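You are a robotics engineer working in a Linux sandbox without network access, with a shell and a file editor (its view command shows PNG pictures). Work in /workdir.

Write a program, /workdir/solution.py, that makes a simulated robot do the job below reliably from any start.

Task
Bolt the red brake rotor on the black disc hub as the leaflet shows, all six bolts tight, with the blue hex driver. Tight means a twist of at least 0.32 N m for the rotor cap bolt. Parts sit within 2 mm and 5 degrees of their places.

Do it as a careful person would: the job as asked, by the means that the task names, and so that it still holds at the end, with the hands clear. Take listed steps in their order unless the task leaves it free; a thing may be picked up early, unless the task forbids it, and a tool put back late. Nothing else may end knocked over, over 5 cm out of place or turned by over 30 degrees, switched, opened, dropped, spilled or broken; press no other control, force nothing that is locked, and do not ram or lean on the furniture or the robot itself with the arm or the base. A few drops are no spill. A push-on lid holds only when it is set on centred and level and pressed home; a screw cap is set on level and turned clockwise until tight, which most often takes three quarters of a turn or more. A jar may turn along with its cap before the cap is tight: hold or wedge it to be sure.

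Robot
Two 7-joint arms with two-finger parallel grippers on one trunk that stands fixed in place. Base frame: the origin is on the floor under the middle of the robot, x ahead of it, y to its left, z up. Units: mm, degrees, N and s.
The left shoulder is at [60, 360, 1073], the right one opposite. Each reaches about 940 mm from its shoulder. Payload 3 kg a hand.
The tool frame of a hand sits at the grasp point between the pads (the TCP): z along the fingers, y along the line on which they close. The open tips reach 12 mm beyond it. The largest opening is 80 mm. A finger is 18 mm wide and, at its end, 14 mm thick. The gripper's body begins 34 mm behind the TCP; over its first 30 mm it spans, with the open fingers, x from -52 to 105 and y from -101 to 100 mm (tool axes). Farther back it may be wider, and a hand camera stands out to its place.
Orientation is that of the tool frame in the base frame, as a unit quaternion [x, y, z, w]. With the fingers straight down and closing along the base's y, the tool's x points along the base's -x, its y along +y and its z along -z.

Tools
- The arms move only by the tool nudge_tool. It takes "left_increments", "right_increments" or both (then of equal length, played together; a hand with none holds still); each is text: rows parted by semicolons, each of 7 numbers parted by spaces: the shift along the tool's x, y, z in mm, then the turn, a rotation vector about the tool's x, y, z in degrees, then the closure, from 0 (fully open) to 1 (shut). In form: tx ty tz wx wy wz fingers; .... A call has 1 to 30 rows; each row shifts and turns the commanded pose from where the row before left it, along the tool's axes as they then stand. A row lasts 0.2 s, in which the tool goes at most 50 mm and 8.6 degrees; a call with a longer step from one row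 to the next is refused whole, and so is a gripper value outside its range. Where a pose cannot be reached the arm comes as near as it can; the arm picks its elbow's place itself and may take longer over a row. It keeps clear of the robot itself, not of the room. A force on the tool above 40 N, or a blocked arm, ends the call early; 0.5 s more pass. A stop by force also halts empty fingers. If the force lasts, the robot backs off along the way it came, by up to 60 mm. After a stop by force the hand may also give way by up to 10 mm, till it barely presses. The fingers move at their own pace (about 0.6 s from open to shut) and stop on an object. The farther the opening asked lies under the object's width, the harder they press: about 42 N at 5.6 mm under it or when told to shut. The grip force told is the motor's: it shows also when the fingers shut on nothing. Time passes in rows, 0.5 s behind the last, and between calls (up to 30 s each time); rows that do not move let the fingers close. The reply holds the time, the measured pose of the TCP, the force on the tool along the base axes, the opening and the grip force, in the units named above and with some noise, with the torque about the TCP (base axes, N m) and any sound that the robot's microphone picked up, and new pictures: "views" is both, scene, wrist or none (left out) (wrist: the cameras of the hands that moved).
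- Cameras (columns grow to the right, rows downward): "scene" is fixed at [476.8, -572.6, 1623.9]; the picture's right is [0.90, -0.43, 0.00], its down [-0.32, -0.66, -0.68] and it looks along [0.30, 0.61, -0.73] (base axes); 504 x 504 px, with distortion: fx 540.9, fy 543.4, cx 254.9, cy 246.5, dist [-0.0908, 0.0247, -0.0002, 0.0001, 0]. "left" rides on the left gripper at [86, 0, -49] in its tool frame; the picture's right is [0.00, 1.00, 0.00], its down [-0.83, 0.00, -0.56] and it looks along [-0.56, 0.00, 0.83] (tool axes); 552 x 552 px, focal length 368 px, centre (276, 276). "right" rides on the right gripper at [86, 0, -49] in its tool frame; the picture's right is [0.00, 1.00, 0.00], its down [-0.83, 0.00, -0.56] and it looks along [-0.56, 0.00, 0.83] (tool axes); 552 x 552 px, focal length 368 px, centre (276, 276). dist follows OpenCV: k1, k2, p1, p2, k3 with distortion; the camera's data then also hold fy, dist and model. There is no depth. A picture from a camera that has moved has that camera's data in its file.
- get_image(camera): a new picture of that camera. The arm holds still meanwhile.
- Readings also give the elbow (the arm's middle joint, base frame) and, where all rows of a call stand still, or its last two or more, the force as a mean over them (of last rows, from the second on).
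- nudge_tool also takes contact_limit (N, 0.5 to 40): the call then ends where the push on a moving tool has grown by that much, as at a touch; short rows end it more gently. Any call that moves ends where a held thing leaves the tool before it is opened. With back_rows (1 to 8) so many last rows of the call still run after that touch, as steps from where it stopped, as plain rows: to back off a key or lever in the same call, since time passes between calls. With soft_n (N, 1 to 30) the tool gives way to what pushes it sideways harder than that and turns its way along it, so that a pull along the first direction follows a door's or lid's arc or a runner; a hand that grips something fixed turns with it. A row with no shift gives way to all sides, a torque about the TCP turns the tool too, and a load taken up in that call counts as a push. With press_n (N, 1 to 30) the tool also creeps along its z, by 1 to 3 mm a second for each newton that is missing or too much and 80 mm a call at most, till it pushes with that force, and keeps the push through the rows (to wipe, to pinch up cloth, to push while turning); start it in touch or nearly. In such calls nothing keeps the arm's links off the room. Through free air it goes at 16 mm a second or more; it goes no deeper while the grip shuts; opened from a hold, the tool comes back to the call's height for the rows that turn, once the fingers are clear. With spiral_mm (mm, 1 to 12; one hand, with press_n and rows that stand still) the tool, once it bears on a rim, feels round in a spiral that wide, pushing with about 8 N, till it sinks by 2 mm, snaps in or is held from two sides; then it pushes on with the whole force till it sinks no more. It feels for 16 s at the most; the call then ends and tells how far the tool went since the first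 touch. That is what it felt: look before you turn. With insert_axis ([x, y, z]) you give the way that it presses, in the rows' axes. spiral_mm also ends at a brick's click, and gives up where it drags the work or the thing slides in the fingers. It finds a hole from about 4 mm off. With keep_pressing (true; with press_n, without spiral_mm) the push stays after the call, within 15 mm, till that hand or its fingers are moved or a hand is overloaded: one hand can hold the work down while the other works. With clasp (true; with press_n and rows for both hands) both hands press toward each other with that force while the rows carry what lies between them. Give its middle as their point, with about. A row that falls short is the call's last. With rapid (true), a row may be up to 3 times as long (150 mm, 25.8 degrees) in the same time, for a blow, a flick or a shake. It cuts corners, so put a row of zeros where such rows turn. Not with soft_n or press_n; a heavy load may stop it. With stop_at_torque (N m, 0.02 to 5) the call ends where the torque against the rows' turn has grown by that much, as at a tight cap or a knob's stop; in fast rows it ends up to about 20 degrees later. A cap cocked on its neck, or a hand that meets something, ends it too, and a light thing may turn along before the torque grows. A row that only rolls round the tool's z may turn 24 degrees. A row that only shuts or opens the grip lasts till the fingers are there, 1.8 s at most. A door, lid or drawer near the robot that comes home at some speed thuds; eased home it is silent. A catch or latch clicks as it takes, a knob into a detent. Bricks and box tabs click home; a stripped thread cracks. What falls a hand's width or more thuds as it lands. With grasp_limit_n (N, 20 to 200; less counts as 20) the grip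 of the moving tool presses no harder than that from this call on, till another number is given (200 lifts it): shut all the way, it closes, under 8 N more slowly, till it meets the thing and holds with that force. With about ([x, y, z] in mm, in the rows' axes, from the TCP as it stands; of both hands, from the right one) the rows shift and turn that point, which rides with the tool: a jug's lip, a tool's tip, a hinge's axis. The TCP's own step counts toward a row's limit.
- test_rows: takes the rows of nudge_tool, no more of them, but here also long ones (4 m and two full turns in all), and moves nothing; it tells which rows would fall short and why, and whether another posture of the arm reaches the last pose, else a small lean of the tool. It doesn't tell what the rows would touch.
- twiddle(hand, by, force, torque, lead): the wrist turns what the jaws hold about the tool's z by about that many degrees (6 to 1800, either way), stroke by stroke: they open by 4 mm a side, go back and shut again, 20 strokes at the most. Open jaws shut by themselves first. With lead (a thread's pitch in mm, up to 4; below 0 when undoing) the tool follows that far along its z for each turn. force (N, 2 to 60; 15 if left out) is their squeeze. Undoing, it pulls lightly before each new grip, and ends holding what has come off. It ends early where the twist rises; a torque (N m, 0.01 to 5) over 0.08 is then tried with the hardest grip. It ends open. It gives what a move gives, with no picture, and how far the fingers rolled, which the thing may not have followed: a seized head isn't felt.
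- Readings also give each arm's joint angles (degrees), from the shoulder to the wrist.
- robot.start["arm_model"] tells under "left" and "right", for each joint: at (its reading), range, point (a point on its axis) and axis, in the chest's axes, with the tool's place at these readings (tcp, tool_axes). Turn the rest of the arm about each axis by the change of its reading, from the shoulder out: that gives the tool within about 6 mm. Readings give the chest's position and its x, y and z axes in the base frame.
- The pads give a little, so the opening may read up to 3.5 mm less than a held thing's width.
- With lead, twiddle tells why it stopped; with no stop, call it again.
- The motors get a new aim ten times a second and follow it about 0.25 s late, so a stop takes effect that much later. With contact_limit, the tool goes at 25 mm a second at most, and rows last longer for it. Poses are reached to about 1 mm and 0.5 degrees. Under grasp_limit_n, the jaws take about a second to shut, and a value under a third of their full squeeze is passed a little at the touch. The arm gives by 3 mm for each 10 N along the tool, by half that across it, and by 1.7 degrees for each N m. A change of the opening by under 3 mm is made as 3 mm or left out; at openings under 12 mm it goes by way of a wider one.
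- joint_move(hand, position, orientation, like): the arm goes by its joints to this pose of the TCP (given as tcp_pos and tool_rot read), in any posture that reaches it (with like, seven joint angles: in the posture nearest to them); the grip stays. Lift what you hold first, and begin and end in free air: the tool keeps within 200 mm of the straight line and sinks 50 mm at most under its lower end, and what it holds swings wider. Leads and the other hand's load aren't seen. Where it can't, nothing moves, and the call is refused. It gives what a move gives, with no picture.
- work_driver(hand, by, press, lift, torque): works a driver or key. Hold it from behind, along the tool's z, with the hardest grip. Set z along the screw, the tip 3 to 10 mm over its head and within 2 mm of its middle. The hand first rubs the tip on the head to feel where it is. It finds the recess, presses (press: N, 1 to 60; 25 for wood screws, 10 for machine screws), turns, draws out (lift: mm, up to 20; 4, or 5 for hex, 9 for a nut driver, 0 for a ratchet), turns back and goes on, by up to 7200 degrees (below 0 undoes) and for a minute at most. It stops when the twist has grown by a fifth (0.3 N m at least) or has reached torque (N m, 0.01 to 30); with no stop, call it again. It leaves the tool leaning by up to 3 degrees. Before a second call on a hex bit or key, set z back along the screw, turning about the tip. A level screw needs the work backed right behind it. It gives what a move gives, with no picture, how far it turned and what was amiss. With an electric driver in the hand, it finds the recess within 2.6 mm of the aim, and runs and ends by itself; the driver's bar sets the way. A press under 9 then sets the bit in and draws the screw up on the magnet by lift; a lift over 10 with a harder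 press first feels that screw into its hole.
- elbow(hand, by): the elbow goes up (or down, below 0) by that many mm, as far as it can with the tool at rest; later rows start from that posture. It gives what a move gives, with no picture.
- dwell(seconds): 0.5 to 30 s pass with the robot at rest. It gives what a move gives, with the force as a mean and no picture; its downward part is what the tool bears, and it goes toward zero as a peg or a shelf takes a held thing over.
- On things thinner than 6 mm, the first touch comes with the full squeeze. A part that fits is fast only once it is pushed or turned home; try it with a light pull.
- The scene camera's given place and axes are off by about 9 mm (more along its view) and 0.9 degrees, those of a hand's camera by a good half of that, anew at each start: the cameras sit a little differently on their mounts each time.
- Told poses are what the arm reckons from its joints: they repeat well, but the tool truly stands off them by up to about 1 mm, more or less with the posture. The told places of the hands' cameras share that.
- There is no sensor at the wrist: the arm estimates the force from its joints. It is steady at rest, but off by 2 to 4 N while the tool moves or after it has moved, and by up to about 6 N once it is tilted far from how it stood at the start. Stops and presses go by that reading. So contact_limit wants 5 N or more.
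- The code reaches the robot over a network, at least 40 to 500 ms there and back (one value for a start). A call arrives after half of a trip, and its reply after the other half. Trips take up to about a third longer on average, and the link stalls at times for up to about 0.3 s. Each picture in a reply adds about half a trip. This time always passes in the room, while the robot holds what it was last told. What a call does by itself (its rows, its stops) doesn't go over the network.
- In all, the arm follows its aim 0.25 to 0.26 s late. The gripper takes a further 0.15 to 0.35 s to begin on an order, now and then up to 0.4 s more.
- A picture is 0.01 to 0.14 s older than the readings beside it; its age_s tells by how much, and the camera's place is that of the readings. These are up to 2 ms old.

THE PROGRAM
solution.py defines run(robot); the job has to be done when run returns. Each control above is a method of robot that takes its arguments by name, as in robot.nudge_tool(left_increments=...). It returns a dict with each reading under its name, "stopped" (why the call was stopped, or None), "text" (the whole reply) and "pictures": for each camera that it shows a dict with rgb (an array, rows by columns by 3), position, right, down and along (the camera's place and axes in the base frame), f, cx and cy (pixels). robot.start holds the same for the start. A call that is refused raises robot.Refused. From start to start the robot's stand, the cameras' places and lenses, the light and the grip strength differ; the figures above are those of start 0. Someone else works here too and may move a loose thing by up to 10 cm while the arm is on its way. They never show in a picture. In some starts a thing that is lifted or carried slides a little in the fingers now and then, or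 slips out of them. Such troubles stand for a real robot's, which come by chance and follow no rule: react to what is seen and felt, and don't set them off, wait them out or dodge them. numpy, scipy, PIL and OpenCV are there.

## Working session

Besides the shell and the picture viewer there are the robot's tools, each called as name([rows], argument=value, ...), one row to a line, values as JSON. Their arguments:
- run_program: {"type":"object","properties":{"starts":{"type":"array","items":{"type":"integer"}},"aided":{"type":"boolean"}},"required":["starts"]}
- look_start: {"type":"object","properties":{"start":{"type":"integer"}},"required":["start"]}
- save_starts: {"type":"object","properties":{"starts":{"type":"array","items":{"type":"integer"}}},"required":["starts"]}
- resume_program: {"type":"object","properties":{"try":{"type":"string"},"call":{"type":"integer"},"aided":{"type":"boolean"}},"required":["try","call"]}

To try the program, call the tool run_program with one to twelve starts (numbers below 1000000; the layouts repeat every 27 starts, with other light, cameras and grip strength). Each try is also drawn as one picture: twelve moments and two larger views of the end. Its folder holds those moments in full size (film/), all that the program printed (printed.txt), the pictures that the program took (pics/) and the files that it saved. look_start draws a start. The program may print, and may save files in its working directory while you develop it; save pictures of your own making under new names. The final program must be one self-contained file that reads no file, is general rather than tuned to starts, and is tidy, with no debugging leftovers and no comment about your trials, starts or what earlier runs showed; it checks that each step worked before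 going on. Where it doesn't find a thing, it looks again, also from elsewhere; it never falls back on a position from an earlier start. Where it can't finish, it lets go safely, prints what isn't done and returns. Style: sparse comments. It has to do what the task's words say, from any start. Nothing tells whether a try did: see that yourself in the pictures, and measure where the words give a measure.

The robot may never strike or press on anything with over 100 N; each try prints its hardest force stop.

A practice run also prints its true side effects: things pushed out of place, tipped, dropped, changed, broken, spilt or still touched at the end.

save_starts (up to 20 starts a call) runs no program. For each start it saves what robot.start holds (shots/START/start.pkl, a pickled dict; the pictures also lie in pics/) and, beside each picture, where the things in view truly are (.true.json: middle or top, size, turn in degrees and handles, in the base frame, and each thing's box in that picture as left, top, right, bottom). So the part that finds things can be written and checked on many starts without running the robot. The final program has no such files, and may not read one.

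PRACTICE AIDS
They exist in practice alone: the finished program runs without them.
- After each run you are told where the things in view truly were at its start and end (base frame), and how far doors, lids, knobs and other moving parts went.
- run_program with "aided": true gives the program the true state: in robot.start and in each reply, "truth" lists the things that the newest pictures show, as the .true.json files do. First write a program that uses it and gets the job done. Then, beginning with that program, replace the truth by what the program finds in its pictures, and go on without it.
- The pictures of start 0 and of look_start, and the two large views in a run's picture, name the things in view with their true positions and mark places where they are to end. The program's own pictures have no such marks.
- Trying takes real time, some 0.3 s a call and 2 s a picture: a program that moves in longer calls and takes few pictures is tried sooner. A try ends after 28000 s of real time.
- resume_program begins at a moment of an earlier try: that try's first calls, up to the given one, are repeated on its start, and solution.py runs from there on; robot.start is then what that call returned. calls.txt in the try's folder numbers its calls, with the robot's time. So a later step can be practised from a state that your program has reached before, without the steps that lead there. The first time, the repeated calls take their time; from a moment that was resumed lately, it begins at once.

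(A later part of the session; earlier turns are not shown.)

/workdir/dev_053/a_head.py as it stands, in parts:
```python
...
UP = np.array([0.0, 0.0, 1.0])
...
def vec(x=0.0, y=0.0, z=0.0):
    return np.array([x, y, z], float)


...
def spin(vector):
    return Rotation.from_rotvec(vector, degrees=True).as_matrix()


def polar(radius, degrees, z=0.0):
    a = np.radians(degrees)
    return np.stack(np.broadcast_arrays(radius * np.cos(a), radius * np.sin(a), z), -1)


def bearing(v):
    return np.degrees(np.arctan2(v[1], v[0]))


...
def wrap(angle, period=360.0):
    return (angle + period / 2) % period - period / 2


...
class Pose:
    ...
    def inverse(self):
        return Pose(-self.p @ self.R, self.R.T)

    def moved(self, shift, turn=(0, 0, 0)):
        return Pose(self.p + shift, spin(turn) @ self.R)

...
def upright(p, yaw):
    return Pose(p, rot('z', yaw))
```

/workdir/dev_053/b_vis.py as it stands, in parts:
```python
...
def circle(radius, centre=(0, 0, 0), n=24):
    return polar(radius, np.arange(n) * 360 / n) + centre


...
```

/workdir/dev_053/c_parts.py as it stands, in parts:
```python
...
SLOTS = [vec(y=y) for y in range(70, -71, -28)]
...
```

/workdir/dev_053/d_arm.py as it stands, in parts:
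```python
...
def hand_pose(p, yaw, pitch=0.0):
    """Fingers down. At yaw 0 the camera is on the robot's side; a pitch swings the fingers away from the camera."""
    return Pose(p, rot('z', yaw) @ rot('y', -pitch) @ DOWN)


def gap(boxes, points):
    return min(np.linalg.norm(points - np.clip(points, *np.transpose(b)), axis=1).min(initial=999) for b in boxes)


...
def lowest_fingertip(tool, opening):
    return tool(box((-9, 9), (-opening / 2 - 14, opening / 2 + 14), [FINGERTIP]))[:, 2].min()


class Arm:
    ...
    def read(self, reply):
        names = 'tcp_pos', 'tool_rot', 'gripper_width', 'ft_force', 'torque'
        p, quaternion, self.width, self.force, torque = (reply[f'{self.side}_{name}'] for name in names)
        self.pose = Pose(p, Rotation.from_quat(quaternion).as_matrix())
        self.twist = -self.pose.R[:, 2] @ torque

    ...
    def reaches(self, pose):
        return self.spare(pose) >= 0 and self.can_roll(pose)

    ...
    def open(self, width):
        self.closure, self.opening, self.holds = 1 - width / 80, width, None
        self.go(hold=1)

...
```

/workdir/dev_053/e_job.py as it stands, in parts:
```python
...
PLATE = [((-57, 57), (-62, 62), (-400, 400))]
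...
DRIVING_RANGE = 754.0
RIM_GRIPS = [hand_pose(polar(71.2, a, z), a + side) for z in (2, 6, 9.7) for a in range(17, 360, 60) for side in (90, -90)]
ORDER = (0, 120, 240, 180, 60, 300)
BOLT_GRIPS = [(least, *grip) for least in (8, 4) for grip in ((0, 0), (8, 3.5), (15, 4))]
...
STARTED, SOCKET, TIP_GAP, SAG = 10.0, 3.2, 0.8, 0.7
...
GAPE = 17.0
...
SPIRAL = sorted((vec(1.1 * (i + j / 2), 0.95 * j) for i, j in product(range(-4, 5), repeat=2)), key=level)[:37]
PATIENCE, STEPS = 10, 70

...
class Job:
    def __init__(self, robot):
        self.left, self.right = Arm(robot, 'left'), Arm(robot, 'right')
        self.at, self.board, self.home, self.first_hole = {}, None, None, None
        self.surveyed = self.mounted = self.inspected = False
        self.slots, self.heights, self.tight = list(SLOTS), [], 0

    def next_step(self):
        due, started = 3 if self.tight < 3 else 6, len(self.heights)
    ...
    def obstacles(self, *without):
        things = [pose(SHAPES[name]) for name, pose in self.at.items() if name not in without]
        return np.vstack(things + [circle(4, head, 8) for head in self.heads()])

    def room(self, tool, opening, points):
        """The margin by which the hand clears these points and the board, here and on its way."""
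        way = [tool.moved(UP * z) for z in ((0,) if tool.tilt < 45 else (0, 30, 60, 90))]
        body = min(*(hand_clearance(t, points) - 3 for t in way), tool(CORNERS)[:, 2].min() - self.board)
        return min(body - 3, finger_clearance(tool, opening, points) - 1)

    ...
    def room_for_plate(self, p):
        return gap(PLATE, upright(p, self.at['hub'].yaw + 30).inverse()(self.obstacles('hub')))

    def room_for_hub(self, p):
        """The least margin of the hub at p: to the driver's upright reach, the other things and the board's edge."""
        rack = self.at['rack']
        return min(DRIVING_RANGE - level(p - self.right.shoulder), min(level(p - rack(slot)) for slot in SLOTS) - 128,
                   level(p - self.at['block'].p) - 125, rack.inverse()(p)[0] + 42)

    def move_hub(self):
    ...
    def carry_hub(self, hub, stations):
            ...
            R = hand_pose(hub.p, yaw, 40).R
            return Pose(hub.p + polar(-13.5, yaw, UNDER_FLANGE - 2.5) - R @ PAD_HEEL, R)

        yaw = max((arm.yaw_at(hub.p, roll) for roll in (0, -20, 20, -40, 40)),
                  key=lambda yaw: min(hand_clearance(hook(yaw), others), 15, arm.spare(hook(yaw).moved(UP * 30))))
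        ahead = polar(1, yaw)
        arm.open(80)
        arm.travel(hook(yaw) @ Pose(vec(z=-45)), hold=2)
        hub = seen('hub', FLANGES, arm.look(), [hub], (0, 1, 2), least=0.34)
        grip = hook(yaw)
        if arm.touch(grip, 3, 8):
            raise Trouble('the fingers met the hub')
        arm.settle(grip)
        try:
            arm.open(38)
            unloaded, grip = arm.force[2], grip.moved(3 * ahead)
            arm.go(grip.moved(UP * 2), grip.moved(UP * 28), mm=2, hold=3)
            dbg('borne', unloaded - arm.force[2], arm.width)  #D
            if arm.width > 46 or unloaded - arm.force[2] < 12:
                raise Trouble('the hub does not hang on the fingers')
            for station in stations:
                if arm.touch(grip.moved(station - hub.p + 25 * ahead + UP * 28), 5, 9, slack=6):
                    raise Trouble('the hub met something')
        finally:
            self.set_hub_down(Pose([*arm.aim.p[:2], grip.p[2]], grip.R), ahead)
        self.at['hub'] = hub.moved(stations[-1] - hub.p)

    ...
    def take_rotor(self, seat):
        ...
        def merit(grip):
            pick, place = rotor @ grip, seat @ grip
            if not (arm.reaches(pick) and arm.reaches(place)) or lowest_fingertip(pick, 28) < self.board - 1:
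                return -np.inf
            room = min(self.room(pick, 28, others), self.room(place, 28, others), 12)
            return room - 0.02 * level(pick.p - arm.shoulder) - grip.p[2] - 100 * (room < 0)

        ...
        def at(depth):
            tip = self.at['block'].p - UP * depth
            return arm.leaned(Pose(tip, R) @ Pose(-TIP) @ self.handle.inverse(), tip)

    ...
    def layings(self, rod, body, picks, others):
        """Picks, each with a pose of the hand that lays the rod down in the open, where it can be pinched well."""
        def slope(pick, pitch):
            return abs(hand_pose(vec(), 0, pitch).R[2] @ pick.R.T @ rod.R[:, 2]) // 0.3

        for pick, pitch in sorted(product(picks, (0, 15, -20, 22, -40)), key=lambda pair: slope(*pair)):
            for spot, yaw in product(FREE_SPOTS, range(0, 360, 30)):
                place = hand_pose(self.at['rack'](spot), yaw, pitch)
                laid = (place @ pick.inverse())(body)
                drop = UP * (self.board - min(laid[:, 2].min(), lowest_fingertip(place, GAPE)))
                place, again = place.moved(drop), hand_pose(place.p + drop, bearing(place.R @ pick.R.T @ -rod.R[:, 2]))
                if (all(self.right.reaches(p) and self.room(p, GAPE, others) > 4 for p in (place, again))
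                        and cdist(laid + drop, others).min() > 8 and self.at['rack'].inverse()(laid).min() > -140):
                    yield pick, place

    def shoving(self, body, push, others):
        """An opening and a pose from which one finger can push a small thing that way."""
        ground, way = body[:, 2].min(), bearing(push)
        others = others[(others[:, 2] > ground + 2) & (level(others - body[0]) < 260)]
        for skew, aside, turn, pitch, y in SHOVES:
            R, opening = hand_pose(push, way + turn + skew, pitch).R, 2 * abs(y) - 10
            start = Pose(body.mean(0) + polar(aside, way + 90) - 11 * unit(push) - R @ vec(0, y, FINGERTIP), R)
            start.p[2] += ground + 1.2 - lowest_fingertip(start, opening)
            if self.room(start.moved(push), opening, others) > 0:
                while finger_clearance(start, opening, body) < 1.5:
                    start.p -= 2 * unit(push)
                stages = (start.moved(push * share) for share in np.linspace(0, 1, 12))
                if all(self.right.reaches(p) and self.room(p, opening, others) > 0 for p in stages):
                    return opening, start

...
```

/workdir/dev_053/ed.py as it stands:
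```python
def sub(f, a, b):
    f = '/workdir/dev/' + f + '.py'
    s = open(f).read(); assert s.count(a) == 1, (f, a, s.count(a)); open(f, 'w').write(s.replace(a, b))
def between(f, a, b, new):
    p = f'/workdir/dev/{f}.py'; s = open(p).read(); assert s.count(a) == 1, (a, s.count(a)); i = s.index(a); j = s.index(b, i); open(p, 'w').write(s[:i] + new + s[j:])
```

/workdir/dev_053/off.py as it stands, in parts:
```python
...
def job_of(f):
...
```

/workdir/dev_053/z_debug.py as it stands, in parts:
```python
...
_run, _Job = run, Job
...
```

```bash
cd /workdir && cat dev/z_debug.py dev/drop.py dev/h_bolt1.py dev/h_rotor1.py dev/off.py dev/ed.py dev/rec.sh resume.sh; ls runs | tail -15; ls runs/053_start187 | head -40
```

```text
# ---------------------------------------------------------------- development only
import pickle, sys, time, traceback
np.set_printoptions(suppress=True, precision=2, linewidth=220)
LOG, STATE = [], {'calls': 0, 'time': 0.0, 'seen': set(), 'out': open('trace.txt', 'w')}
Pose.__repr__ = lambda s: '<%.2f %.2f %.2f y%.2f t%.2f>' % (*s.p, s.yaw, s.tilt)


def dbg(*items):
    def show(v):
        return '%.2f' % v if isinstance(v, float) else '[%s]' % ' '.join(map(show, v)) if isinstance(v, (list, tuple)) else str(v)
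    print('%4d %6.1f' % (STATE['calls'], STATE['time']), *map(show, items), file=STATE['out'], flush=True)


class Spy:
    def __init__(self, robot):
        self.robot, self.start, self.Refused = robot, robot.start, robot.Refused

    def __getattr__(self, name):
        def call(**kw):
            reply = getattr(self.robot, name)(**kw)
            STATE['calls'] += 1
            STATE['time'] = reply.get('time', STATE['time'])
            STATE['reply'] = reply
            if name == 'get_image':
                STATE['picture'] = reply['pictures'][kw['camera']]
                STATE['truth'] = reply.get('truth', [])
            return reply
        return call


_send, _look = Arm.send, Arm.look


def send(self, rows, **options):
    try:
        return _send(self, rows, **options)
    finally:
        r, s = STATE['reply'], self.side
        dbg('   ', s[0], sys._getframe(1).f_code.co_name, len(rows), self.pose, 'e', self.pose.p - self.aim.p, 'f', r[s + '_ft_force'], 'tw', float(self.twist), 'w', self.width, 'g', r[s + '_grasp_force'],
            (r['stopped'] or '')[:100], 'OUT OF REACH' * ('out of reach' in r['text']), *[l for l in r['text'].split('\n') if 'sound' in l or 'first touch' in l])


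def look(self):
    aim = self.aim
    view = _look(self)
    dbg('    look', len(LOG), 'e', view.tool.p - aim.p, Rotation.from_matrix(view.tool.R @ aim.R.T).as_rotvec(degrees=True))
    LOG.append(dict(side=self.side, tcp=view.tool.p, mount=self.mount.copy(), width=self.width, truth=STATE['truth'], where=sys._getframe(1).f_code.co_name))
    pickle.dump(dict(LOG[-1], picture=STATE['picture']), open('v%03d.pkl' % (len(LOG) - 1), 'wb'))
    for t in STATE['truth']:
        key = str((t['name'], t['centre'], t.get('yaw'), t.get('tilt')))
        if key not in STATE['seen'] and any(w in t['name'] for w in ('brake rotor', 'hub', 'hex', 'bolt')) and t['centre'][2] != 825:
            STATE['seen'].add(key)
            dbg('        TRUE', t['name'], t['centre'], t.get('yaw'), t.get('tilt'), t.get('foot_top_z'))
    return view


Arm.send, Arm.look = send, look


def failed(job, trouble):
    dbg('##### TROUBLE', trouble)
    print('at call', STATE['calls'], STATE['time'])
    mark(job, 'trouble')
    for camera in ('scene', 'right'):
        for t in job.right.robot.get_image(camera=camera).get('truth', []):
            dbg('        NOW', t['name'], t['centre'], t.get('yaw'), t.get('tilt'), t.get('foot_top_z')) if any(w in t['name'] for w in ('red brake', 'hub', 'hex', 'bolt')) and t['centre'][2] != 825 else 0


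def mark(job, name):
    dbg('=====', name)
    def plain(v):
        return ('Pose', v.p, v.R) if isinstance(v, Pose) else {k: plain(x) for k, x in v.items()} if isinstance(v, dict) else v
    state = {k: plain(v) for k, v in vars(job).items() if not isinstance(v, Arm)}
    for arm in (job.left, job.right):
        state[arm.side] = {k: plain(v) for k, v in vars(arm).items() if k != 'robot'}
    pickle.dump((STATE['calls'], state), open('state_%04d_%s.pkl' % (STATE['calls'], name), 'wb'))


def restored(robot, state):
    def rich(v):
        return Pose(*v[1:]) if isinstance(v, tuple) and v and isinstance(v[0], str) and v[0] == 'Pose' else {k: rich(x) for k, x in v.items()} if isinstance(v, dict) else v
    STATE['calls'], state = state
    job = _Job.__new__(_Job)
    for side in ('left', 'right'):
        arm = Arm.__new__(Arm)
        vars(arm).update(rich(state.pop(side)), robot=robot)
        setattr(job, side, arm)
    vars(job).update(rich(state))
    return job


_run, _Job = run, Job


def run(robot):
    _run(Spy(robot))


# DROPS: {thing: how many times it is let go in mid-travel}
import random
_go = Arm.go
DROPPED = []
def go(self, *goals, **options):
    caller = sys._getframe(1)
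    if not (caller.f_code.co_name == 'travel' and caller.f_back.f_code.co_name in ('mount_rotor', 'lower_bolt', 'tighten') and DROPS.get(self.holds, 0) > 0
            and caller.f_back.f_back.f_code.co_name != 'return_bolt' and random.random() < CHANCE):
        return _go(self, *goals, **options)
    DROPS[self.holds] -= 1
    rows = []
    self.send = lambda r, **o: rows.extend(r)
    _go(self, *goals, **options)
    del self.send
    at = random.randrange(0, max(1, min(len(rows) - 5, 13)))
    rows = rows[:at + 4]
    wide = 1 - (GRIP_WIDTHS[self.holds][1] + 6.5) / 80
    text = '; '.join(' '.join(f'{v:.4f}' for v in (*row, 1.0 if i < at else wide)) for i, row in enumerate(rows))
    self.read(self.robot.nudge_tool(**{self.side + '_increments': text})); self.aim = self.pose
    dbg('DROPPED', self.holds, at, len(rows), self.pose)
    DROPPED.append(self.holds)
    _go(self, hold=2)
Arm.go = go
CHANCE = 1
DROPS = {'bolt': 3}
PATIENCE = 8
_next = _Job.next_step
_failed = failed
def failed(job, trouble):
    _failed(job, trouble)
    job.hopeless = 'no room' in str(trouble)
_Job.next_step = lambda job: None if getattr(job, 'hopeless', 0) or len(job.heights) >= 1 and not DROPS['bolt'] else _next(job)
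DROPS = {'rotor': 1}
_next = _Job.next_step
_Job.next_step = lambda job: None if job.mounted and job.surveyed else _next(job)
import glob, pickle, sys, re
exec(''.join(open(f'/workdir/dev/{n}.py').read() for n in ('a_head', 'b_vis', 'c_parts', 'd_arm', 'e_job')))
np.set_printoptions(suppress=True, precision=2, linewidth=220)
Pose.__repr__ = lambda s: '<%.2f %.2f %.2f y%.2f t%.2f>' % (*s.p, s.yaw, s.tilt)
def told_tcp(p):
    return (Pose(p['position'], np.array([p['right'], p['down'], p['along']]).T) @ CAMERA.inverse()).p
def dbg(*a):
    if VERBOSE: print(*a)
VERBOSE = False
def job_of(f):
    def rich(v):
        return Pose(*v[1:]) if isinstance(v, tuple) and v and isinstance(v[0], str) and v[0] == 'Pose' else {k: rich(x) for k, x in v.items()} if isinstance(v, dict) else v
    _, state = pickle.load(open(f, 'rb'))
    job = Job.__new__(Job)
    for side in ('left', 'right'):
        arm = Arm.__new__(Arm)
        vars(arm).update(rich(state.pop(side)), robot=None)
        setattr(job, side, arm)
    vars(job).update(rich(state))
    return job
def looks(pattern, where=None):
    for f in sorted(glob.glob(f'/workdir/runs/{pattern}/v*.pkl')):
        d = pickle.load(open(f, 'rb'))
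        if where is None or d['where'] == where:
            v = View(d['picture'], d.get('tcp', told_tcp(d['picture'])), d['mount'], d['width']); v.file, v.truth, v.side = f, d['truth'], d['side']
            yield v
def after(v, word):
    n = int(v.file[-7:-4]); lines = open(v.file[:-8] + 'trace.txt').read().split('\n')
    i = next(k for k, l in enumerate(lines) if f' look {n} ' in l)
    for l in lines[i + 1:]:
        if ' look ' in l: return
        if l[12:].startswith(word): return l[12:]
def pose_of(text):
    x, y, z, yaw = map(float, re.search(r'<(\S+) (\S+) (\S+) y(\S+) ', text).groups())
    return upright(vec(x, y, z), yaw)
def draw(v, parts, scale=3, crop=None):
    im = cv2.resize(v.rgb.astype(np.uint8), None, fx=scale, fy=scale, interpolation=cv2.INTER_CUBIC)
    for model, pose in parts:
        e = find_edges(v, model, pose, 2)
        for uv in v.project(pose(e[:, :3])):
            cv2.circle(im, tuple(np.round((uv + .5) * scale - .5).astype(int)), 1, (0, 255, 0), -1)
    if crop is not None:
        c = (v.project(crop[0]) * scale).astype(int); h = crop[1] * scale
        im = cv2.copyMakeBorder(im, h, h, h, h, cv2.BORDER_CONSTANT)[max(c[1], 0):max(c[1], 0) + 2 * h, max(c[0], 0):max(c[0], 0) + 2 * h]
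    return im
def sheet(ims, cols=4, name='/workdir/v/a.png'):
    h, w = max(i.shape[0] for i in ims), max(i.shape[1] for i in ims)
    out = np.zeros((h * -(-len(ims) // cols), w * cols, 3), np.uint8)
    for k, i in enumerate(ims):
        out[k // cols * h:k // cols * h + i.shape[0], k % cols * w:k % cols * w + i.shape[1]] = i
    cv2.imwrite(name, out[..., ::-1])
def sub(f, a, b):
    f = '/workdir/dev/' + f + '.py'
    s = open(f).read(); assert s.count(a) == 1, (f, a, s.count(a)); open(f, 'w').write(s.replace(a, b))
def between(f, a, b, new):
    p = f'/workdir/dev/{f}.py'; s = open(p).read(); assert s.count(a) == 1, (a, s.count(a)); i = s.index(a); j = s.index(b, i); open(p, 'w').write(s[:i] + new + s[j:])
#!/bin/bash
# rec.sh RUN: recovery digest
for d in /workdir/runs/$1_start*; do echo "--- ${d##*start}"; grep -E "DROPPED|glint|retrieve|shove|peck|TROUBLE|NOW rotor cap|NOW blue.*[1-9][0-9] \[|fallen|== start_bolt" $d/trace.txt | awk '/DROPPED/{p=1} p' | awk '{if ($3=="peck") {n++; last=$NF; next} if (n) {print "            " n " pecks " last; n=0} if ($3=="NOW" && prev=="NOW") next; prev=$3; print}' | sed -E 's/ +/ /g; s/(\.[0-9])[0-9]+/\1/g; s/^ ?([0-9]+) [0-9.]+ /\1 /; s/glint \[[^]]*\]/glint/; s/NOW rotor cap bolt/NOW/; s/##### TROUBLE/##/' | grep -v "## the bolt is not in the fingers" | cut -c1-${2:-110}; done
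#!/bin/bash
# resume.sh STATE_FILE [python lines file]: builds a solution that goes on from that state
cd /workdir
python3 - "$1" <<'PY' > /tmp/resume.py
import sys, base64
print("import base64\n_state = pickle.loads(base64.b64decode(%r))\nJob = lambda robot: restored(robot, _state)" % base64.b64encode(open(sys.argv[1], 'rb').read()))
PY
./build.sh /tmp/resume.py $2
052_start195
052_start196
052_start197
053_start186
053_start187
053_start188
053_start189
053_start190
053_start191
053_start192
053_start193
053_start194
053_start195
053_start196
053_start197
calls.txt
film
film.png
pics
printed.txt
solution.py
state_0039_survey.pkl
state_0057_trouble.pkl
state_0104_survey.pkl
state_0118_trouble.pkl
state_0159_survey.pkl
state_0165_trouble.pkl
trace.txt
v000.pkl
v001.pkl
v002.pkl
v003.pkl
v004.pkl
v005.pkl
v006.pkl
v007.pkl
v008.pkl
v009.pkl
v010.pkl
v011.pkl
v012.pkl
v013.pkl
v014.pkl
v015.pkl
v016.pkl
v017.pkl
v018.pkl
v019.pkl
v020.pkl
v021.pkl
v022.pkl
v023.pkl
v024.pkl
v025.pkl
v026.pkl
```

```bash
cd /workdir && grep -v "^ *[0-9]* *[0-9.]*     " runs/053_start187/trace.txt | cut -c1-200 | head -80; cat runs/053_start187/printed.txt; sed -n 1,400p runs/053_start187/trace.txt | grep -n "take_rotor\|grip\|shut" | head
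```

```text
  16   24.2 hunted <811.23 141.12 837.27 y-9.24 t0.81>
  16   24.2 cal [-1.5  -3.79  2.28  0.25 -0.65 -0.18] [0.99 1.00 1.00]
  16   24.2 rotor <809.77 140.41 838.22 y-9.86 t0.00>
  25   44.6 cal [-0.27 -7.8   5.82  0.05 -0.45  0.6 ] [0.89 1.00 1.00]
  25   44.6 rack <740.32 -200.27 826.78 y-0.02 t0.00>
  33   58.9 handle <850.13 -220.50 922.63 y-90.13 t0.00> 0.85
  33   58.9 driver <850.13 -220.50 922.63 y-90.13 t0.00>
  39   66.8 hub <835.43 -30.57 930.08 y-30.02 t0.00> 0.94 0.68
  39   66.8 hub <835.43 -30.57 930.08 y-30.02 t0.00>
  39   66.8 ===== survey
  39   66.8 place [706.43  -0.57 930.08] 6.06
  42   71.8 seen hub <836.13 -30.03 930.38 y-30.02 t0.00> 0.55 moved [0.7  0.54 0.31] tried 0
  48   85.6 borne 20.40 42.80
  57  107.5 ##### TROUBLE the right hand was stopped in row 1 (right hand): the force on the tool passed its limit at 40 N (the readings are from after the stop); the commanded pose is now the measure
  57  107.5 ===== trouble
  75  132.3 hunted <810.92 142.07 837.25 y-8.00 t0.11>
  75  132.3 rotor <810.91 141.97 838.31 y-10.44 t0.02>
  84  150.3 rack <740.91 -200.46 826.22 y-0.01 t0.00>
  92  162.2 handle <850.50 -220.78 922.76 y89.87 t0.00> 0.96
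  92  162.2 driver <850.50 -220.78 922.76 y89.87 t0.00>
  98  169.7 hub <697.59 -2.94 927.02 y-8.56 t0.00> 0.13 0.18
 104  177.8 hub <699.37 3.12 930.03 y-32.89 t0.00> 0.96 0.65
 104  177.8 hub <699.37 3.12 930.03 y-32.89 t0.00>
 104  177.8 ===== survey
 109  188.9 hub <698.81 3.76 929.57 y-32.77 t0.00> 0.96 0.66
 111  190.4 grip <-52.07 48.56 2.00 y-133.00 t0.00> -8.13 -8.13
 113  194.8 seen rotor <811.05 141.79 837.85 y-10.43 t0.12> 0.83 moved [ 0.14 -0.18 -0.45] tried 0
 118  204.3 ##### TROUBLE the rotor is not in the fingers
 118  204.3 ===== trouble
 136  228.4 hunted <840.47 68.88 827.22 y-26.88 t13.61>
 136  228.4 rotor <840.67 68.56 827.78 y-25.23 t13.15>
 145  247.1 rack <740.94 -200.13 826.22 y0.06 t0.00>
 153  259.1 handle <850.42 -220.28 922.39 y-90.08 t0.00> 0.96
 153  259.1 driver <850.42 -220.28 922.39 y-90.08 t0.00>
 159  267.2 hub <699.00 3.50 929.86 y-32.50 t0.00> 0.98 0.64
 159  267.2 hub <699.00 3.50 929.86 y-32.50 t0.00>
 159  267.2 ===== survey
 164  277.6 hub <698.22 4.07 929.78 y-32.39 t0.00> 0.96 0.65
 165  279.1 grip None None -inf
 165  279.1 ##### TROUBLE there is no room for the hand at the rotor
 165  279.1 ===== trouble
move_hub: the right hand was stopped in row 1 (right hand): the force on the tool passed its limit at 40 N (the readings are from after the stop); the commanded pose is now the measured one
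at call 57 107.5
mount_rotor: the rotor is not in the fingers
at call 118 204.3
mount_rotor: there is no room for the hand at the rotor
at call 165 279.1
Not done: the rotor is not on the hub and no bolt is in.
147: 111  190.4 grip <-52.07 48.56 2.00 y-133.00 t0.00> -8.13 -8.13
220: 165  279.1 grip None None -inf
```

```bash
cd /workdir && awk '$1>=104 && $1<=120' runs/053_start187/trace.txt | cut -c1-220
```

```text
 104  177.8     look 35 e [ 0.28  0.05 -0.1 ] [ 0.05 -0.36  0.29]
 104  177.8 hub <699.37 3.12 930.03 y-32.89 t0.00> 0.96 0.65
 104  177.8 hub <699.37 3.12 930.03 y-32.89 t0.00>
 104  177.8 ===== survey
 105  181.9     r go 12 <402.10 -399.90 1151.70 y-179.89 t0.26> e [2.1 0.1 1.7] f [1.50 -0.10 2.90] tw 0.14 w 68.00 g 0.10  
 106  185.4     l go 14 <677.00 3.20 1020.00 y-179.07 t8.15> e [-0.15  0.4   0.49] f [1.00 0.60 -1.10] tw -0.13 w 68.00 g 0.00  
 107  185.4     look 36 e [-0.15  0.4   0.49] [-0.14 -0.09 -0.02]
 108  188.9     l go 10 <687.90 22.60 1019.20 y120.75 t8.07> e [-0.08  0.4  -0.31] f [2.20 1.80 0.20] tw 0.02 w 68.00 g 0.10  
 109  188.9     look 37 e [-0.08  0.4  -0.31] [-0.1   0.01 -0.21]
 109  188.9 hub <698.81 3.76 929.57 y-32.77 t0.00> 0.96 0.66
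 110  190.4     l go 1 <687.90 22.60 1019.40 y120.75 t8.07> e [-0.04  0.2   0.05] f [2.20 1.90 0.30] tw 0.02 w 28.00 g 0.00  
 111  190.4 grip <-52.07 48.56 2.00 y-133.00 t0.00> -8.13 -8.13
 112  194.8     l go 18 <768.70 199.10 870.80 y-143.38 t0.16> e [ 0.2  -0.06  0.48] f [-0.40 -0.10 0.70] tw -0.05 w 28.00 g 0.00  
 113  194.8     look 38 e [ 0.2  -0.06  0.48] [-0.07 -0.17  0.02]
 113  194.8 seen rotor <811.05 141.79 837.85 y-10.43 t0.12> 0.83 moved [ 0.14 -0.18 -0.45] tried 0
 114  197.3     l go 8 <768.80 199.50 839.60 y-143.38 t0.16> e [ 0.17  0.53 -0.4 ] f [1.70 0.10 0.90] tw 0.15 w 28.00 g 0.00  
 115  198.5     l go 1 <769.00 199.30 840.10 y-143.53 t0.11> e [0.37 0.33 0.1 ] f [0.30 -2.20 1.20] tw -0.02 w 17.20 g 31.90  
 116  199.3     l go 1 <769.00 199.30 840.00 y-143.64 t0.11> e [ 0.37  0.33 -0.  ] f [0.30 -2.30 1.20] tw -0.03 w 17.20 g 32.20  
 117  200.9     l go 5 <768.50 197.10 859.50 y-143.89 t0.32> e [-0.15 -1.83 -0.5 ] f [1.40 -6.60 -4.00] tw -0.47 w 17.00 g 31.90  
 118  204.3     l go 15 <681.70 73.10 963.70 y-165.64 t0.16> e [0. 0. 0.] f [0.90 2.10 0.70] tw -0.10 w 0.00 g 25.00 stopped in row 15 (left hand): the held thing left the tool; the commanded pose is now the measured  
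 118  204.3 ##### TROUBLE the rotor is not in the fingers
 118  204.3 ===== trouble
 119  204.3         NOW red brake rotor [841.00 68.00 828.00] -86.00 13 [802.00 855.00]
 119  204.3         NOW black disc hub [698.00 4.00 877.00] -93.00 0 [809.00 945.00]
 119  204.3         NOW blue hex driver [850.00 -220.00 871.00] -90.00 0 [809.00 933.00]
 120  204.3         NOW red brake rotor [841.00 68.00 828.00] -86.00 13 [802.00 855.00]
 120  204.3         NOW black disc hub [698.00 4.00 877.00] -93.00 0 [809.00 945.00]
 120  204.3         NOW blue hex driver [850.00 -220.00 871.00] -90.00 0 [809.00 933.00]
```

```bash
cd /workdir && cat > /tmp/e1.py <<'EOF'
exec(open('/workdir/dev/ed.py').read())
sub('e_job', "least=0.34)", "least=0.2)")
sub('e_job', "station - hub.p + 25 * ahead", "station - hub.p + 21 * ahead")
sub('e_job', """        return gap(PLATE, upright(p, self.at['hub'].yaw + 30).inverse()(self.obstacles('hub')))
""", """        swing, others = polar(8, bearing(p - self.right.shoulder)), self.obstacles('hub')
        return min(gap(PLATE, upright(at, self.at['hub'].yaw + 30).inverse()(others)) for at in (p, p + swing))
""")
sub('e_job', """RIM_GRIPS = [hand_pose(polar(71.2, a, z), a + side) for z in (2, 6, 9.7) for a in range(17, 360, 60) for side in (90, -90)]
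""", """RIM_GRIPS = [hand_pose(polar(71.2, a, z), a + side) @ Pose(vec(), spin(lean))
             for z, a, side, lean in product((2, 6, 9.7), range(17, 360, 60), (90, -90), (vec(), *circle(12, n=4)))]
""")
sub('e_job', "- grip.p[2] - 100 * (room < 0)", "- grip.p[2] - 2 * grip.tilt - 100 * (room < 0)")
EOF
python3 /tmp/e1.py
cat > dev/t71.py <<'EOF'
exec(open('/workdir/dev/off.py').read())
job = job_of('/workdir/runs/053_start187/state_0165_trouble.pkl')
self = job
arm, rotor, others = self.left, self.at['rotor'], self.obstacles('rotor')
hub = self.at['hub']; yaw = rotor.yaw
seat = upright(hub.p + 2 * UP, yaw + wrap(hub.yaw - yaw, 60))
for g in RIM_GRIPS:
    pick, place = rotor @ g, seat @ g
    if arm.reaches(pick) and arm.reaches(place):
        print(g, 'tip', round(lowest_fingertip(pick, 28) - self.board, 1), 'room', round(self.room(pick, 28, others), 1), round(self.room(place, 28, others), 1), pick)
import time
for f in ['/workdir/runs/053_start187/state_0039_survey.pkl'] + sorted(glob.glob('/workdir/runs/053_start19[0-7]/state_00[34]?_survey.pkl')):
    job = job_of(f)
    VERBOSE = True
    job.carry_hub = lambda hub, st: print(hub.p, st)
    if job.room_for_hub(job.at['hub'].p) <= -5:
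        t = time.time(); job.move_hub(); print(time.time() - t)
EOF
python3 dev/t71.py
```

```text
<-52.07 48.56 2.00 y47.00 t12.00> tip 18.1 room -1.0 10.9 <816.05 132.89 845.92 y18.31 t17.40>
<-52.07 48.56 2.00 y47.00 t12.00> tip 25.1 room -1.0 11.6 <816.05 132.89 845.92 y21.07 t1.24>
<-52.07 48.56 2.00 y-133.00 t12.00> tip 25.1 room -1.0 11.6 <816.05 132.89 845.92 y-158.93 t1.24>
<-52.07 48.56 2.00 y-133.00 t12.00> tip 18.1 room -1.0 10.9 <816.05 132.89 845.92 y-161.69 t17.40>
<-68.09 -20.82 2.00 y107.00 t12.00> tip 14.3 room -6.0 11.6 <770.92 78.35 838.35 y80.33 t12.14>
<-68.09 -20.82 2.00 y107.00 t12.00> tip 14.7 room 3.5 10.9 <770.92 78.35 838.35 y81.79 t7.00>
<-68.09 -20.82 2.00 y-73.00 t12.00> tip 14.3 room -4.9 11.6 <770.92 78.35 838.35 y-99.67 t12.14>
<-68.09 -20.82 2.00 y-73.00 t12.00> tip 14.7 room 6.8 10.9 <770.92 78.35 838.35 y-98.21 t7.00>
<-52.07 48.56 6.00 y47.00 t12.00> tip 22.0 room -1.0 12.6 <816.41 132.06 849.82 y18.31 t17.40>
<-52.07 48.56 6.00 y47.00 t12.00> tip 29.0 room -1.0 13.4 <816.41 132.06 849.82 y21.07 t1.24>
<-52.07 48.56 6.00 y-133.00 t12.00> tip 29.0 room -1.0 13.4 <816.41 132.06 849.82 y-158.93 t1.24>
<-52.07 48.56 6.00 y-133.00 t12.00> tip 22.0 room -1.0 12.6 <816.41 132.06 849.82 y-161.69 t17.40>
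<-68.09 -20.82 6.00 y107.00 t12.00> tip 18.2 room -6.0 13.4 <771.27 77.51 842.24 y80.33 t12.14>
<-68.09 -20.82 6.00 y107.00 t12.00> tip 18.6 room 6.6 12.7 <771.27 77.51 842.24 y81.79 t7.00>
<-68.09 -20.82 6.00 y-73.00 t12.00> tip 18.2 room -1.1 13.4 <771.27 77.51 842.24 y-99.67 t12.14>
<-68.09 -20.82 6.00 y-73.00 t12.00> tip 18.6 room 7.0 12.7 <771.27 77.51 842.24 y-98.21 t7.00>
<-52.07 48.56 9.70 y47.00 t12.00> tip 25.6 room 0.0 13.8 <816.74 131.28 853.42 y18.31 t17.40>
<-52.07 48.56 9.70 y47.00 t12.00> tip 32.6 room -1.0 15.8 <816.74 131.28 853.42 y21.07 t1.24>
<-52.07 48.56 9.70 y-133.00 t12.00> tip 32.6 room -1.0 15.8 <816.74 131.28 853.42 y-158.93 t1.24>
<-52.07 48.56 9.70 y-133.00 t12.00> tip 25.6 room 0.0 13.8 <816.74 131.28 853.42 y-161.69 t17.40>
<-68.09 -20.82 9.70 y107.00 t12.00> tip 21.8 room -6.0 15.8 <771.60 76.74 845.85 y80.33 t12.14>
<-68.09 -20.82 9.70 y107.00 t12.00> tip 22.2 room 8.6 13.6 <771.60 76.74 845.85 y81.79 t7.00>
<-68.09 -20.82 9.70 y-73.00 t12.00> tip 21.8 room 1.1 15.8 <771.60 76.74 845.85 y-99.67 t12.14>
<-68.09 -20.82 9.70 y-73.00 t12.00> tip 22.2 room 8.6 13.6 <771.60 76.74 845.85 y-98.21 t7.00>
place [703.43  -3.57 930.08] 3.885235868879157
[835.43 -30.57 930.08] [array([703.43, -30.57, 930.08]), array([703.43,  -3.57, 930.08])]
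0.8880701065063477
place [699.05  35.4  929.04] 1.4733619886010558
[735.05  20.4  929.04] [array([699.05,  20.4 , 929.04]), array([699.05,  35.4 , 929.04])]
0.9256045818328857
place [702.83  -3.13 929.8 ] 3.238865210710001
[834.83 -30.13 929.8 ] [array([702.83, -30.13, 929.8 ]), array([702.83,  -3.13, 929.8 ])]
0.8746545314788818
place [654.04  46.97 930.95] 2.5583806134846823
[786.04  19.97 930.95] [array([654.04,  19.97, 930.95]), array([654.04,  46.97, 930.95])]
0.8831601142883301
place [653.31  97.   929.85] 3.453760573520059
[785.31  70.   929.85] [array([653.31,  70.  , 929.85]), array([653.31,  97.  , 929.85])]
0.9932019710540771
place [699.47  34.9  929.51] 1.484313890015187
[735.47  19.9  929.51] [array([699.47,  19.9 , 929.51]), array([699.47,  34.9 , 929.51])]
1.0143871307373047
```

```bash
cd /workdir && cat > /tmp/e2.py <<'EOF'
exec(open('/workdir/dev/ed.py').read())
between('e_job', "                place, again = place.moved(drop)", "    def shoving", """                place, heading = place.moved(drop), bearing(place.R @ pick.R.T @ -rod.R[:, 2])
                poses = [place] + [hand_pose(place.p, heading + rolled) for rolled in (0, 20, -20)]
                if (all(self.right.reaches(p) and self.room(p, GAPE, others) > 4 for p in poses)
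                        and cdist(laid + drop, others).min() > 8 and self.at['rack'].inverse()(laid).min() > -140):
                    yield pick, place

""")
sub('e_job', "PATIENCE, STEPS = 10, 70", "PATIENCE, STEPS = 12, 90")
sub('e_job', """        self.slots, self.heights, self.tight = list(SLOTS), [], 0
""", """        self.slots, self.heights, self.tight = list(SLOTS), [], 0
        self.taken = self.place = self.bolt = self.handle = self.tip = None
""")
EOF
python3 /tmp/e2.py
cat > dev/h_driver1.py <<'EOF'
DROPS = {'driver': 1}
PATIENCE = 6
_next = _Job.next_step
def next_step(job):
    if job.mounted and job.surveyed and DROPS['driver']:
        job.heights = [STARTED] * (job.right.holds == 'driver')
        return job.tighten if job.right.holds else job.take_driver
    job.heights = []
    step = _next(job)
    return None if step == job.take_bolt else step
_Job.next_step = next_step
EOF
cat dev/t69.py | head -40; ./build.sh dev/drop.py dev/h_driver1.py
```

```text
exec(open('/workdir/dev/off.py').read())
import time
sets = pickle.load(open('/tmp/boltsets.pkl', 'rb')); poses = pickle.load(open('/tmp/boltposes.pkl', 'rb'))
def describe(p):
    return '(yaw %.0f tilt %.0f)' % (p.yaw, p.tilt)
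for k, s in enumerate(sets):
    job = job_of(glob.glob(f"runs/051_start{s['start']}/state_*swept.pkl")[0])
    job.slots = []
    bolt = Pose(*poses[k]); rack = job.at['rack']
    if min(np.linalg.norm(bolt.p - rack(sl) - UP * 5) for sl in SLOTS) < 3: continue
    rod, body, others = bolt @ Pose(-UP * BOLT_LENGTH), bolt(SHAPES['bolt']), job.obstacles()
    t = time.time()
    picks = job.pinches(rod, body, (10.5, 6.5), others)
    t1 = time.time()
    st = next(job.stowings(rod, picks, others, rack(SLOTS[-1]), 4, (0, 5, 9, 13)), None)
    t2 = time.time()
    la = None if st else next(job.layings(rod, body, picks, others), None)
    t3 = time.time()
    print(k, s['start'], 'tilt', s['tilt'], 'z', s['centre'][2], 'r %.0f' % level(s['centre'] - job.at['hub'].p), rack.inverse()(s['centre'])[:2].round(), len(picks), 'STOW ' + ' '.join(map(describe, st)) if st else 'LAY ' + ' '.join(map(describe, la)) if la else 'NONE', '%.1f %.1f %.1f' % (t1 - t, t2 - t1, t3 - t2), flush=True)
1704 solution.py
```

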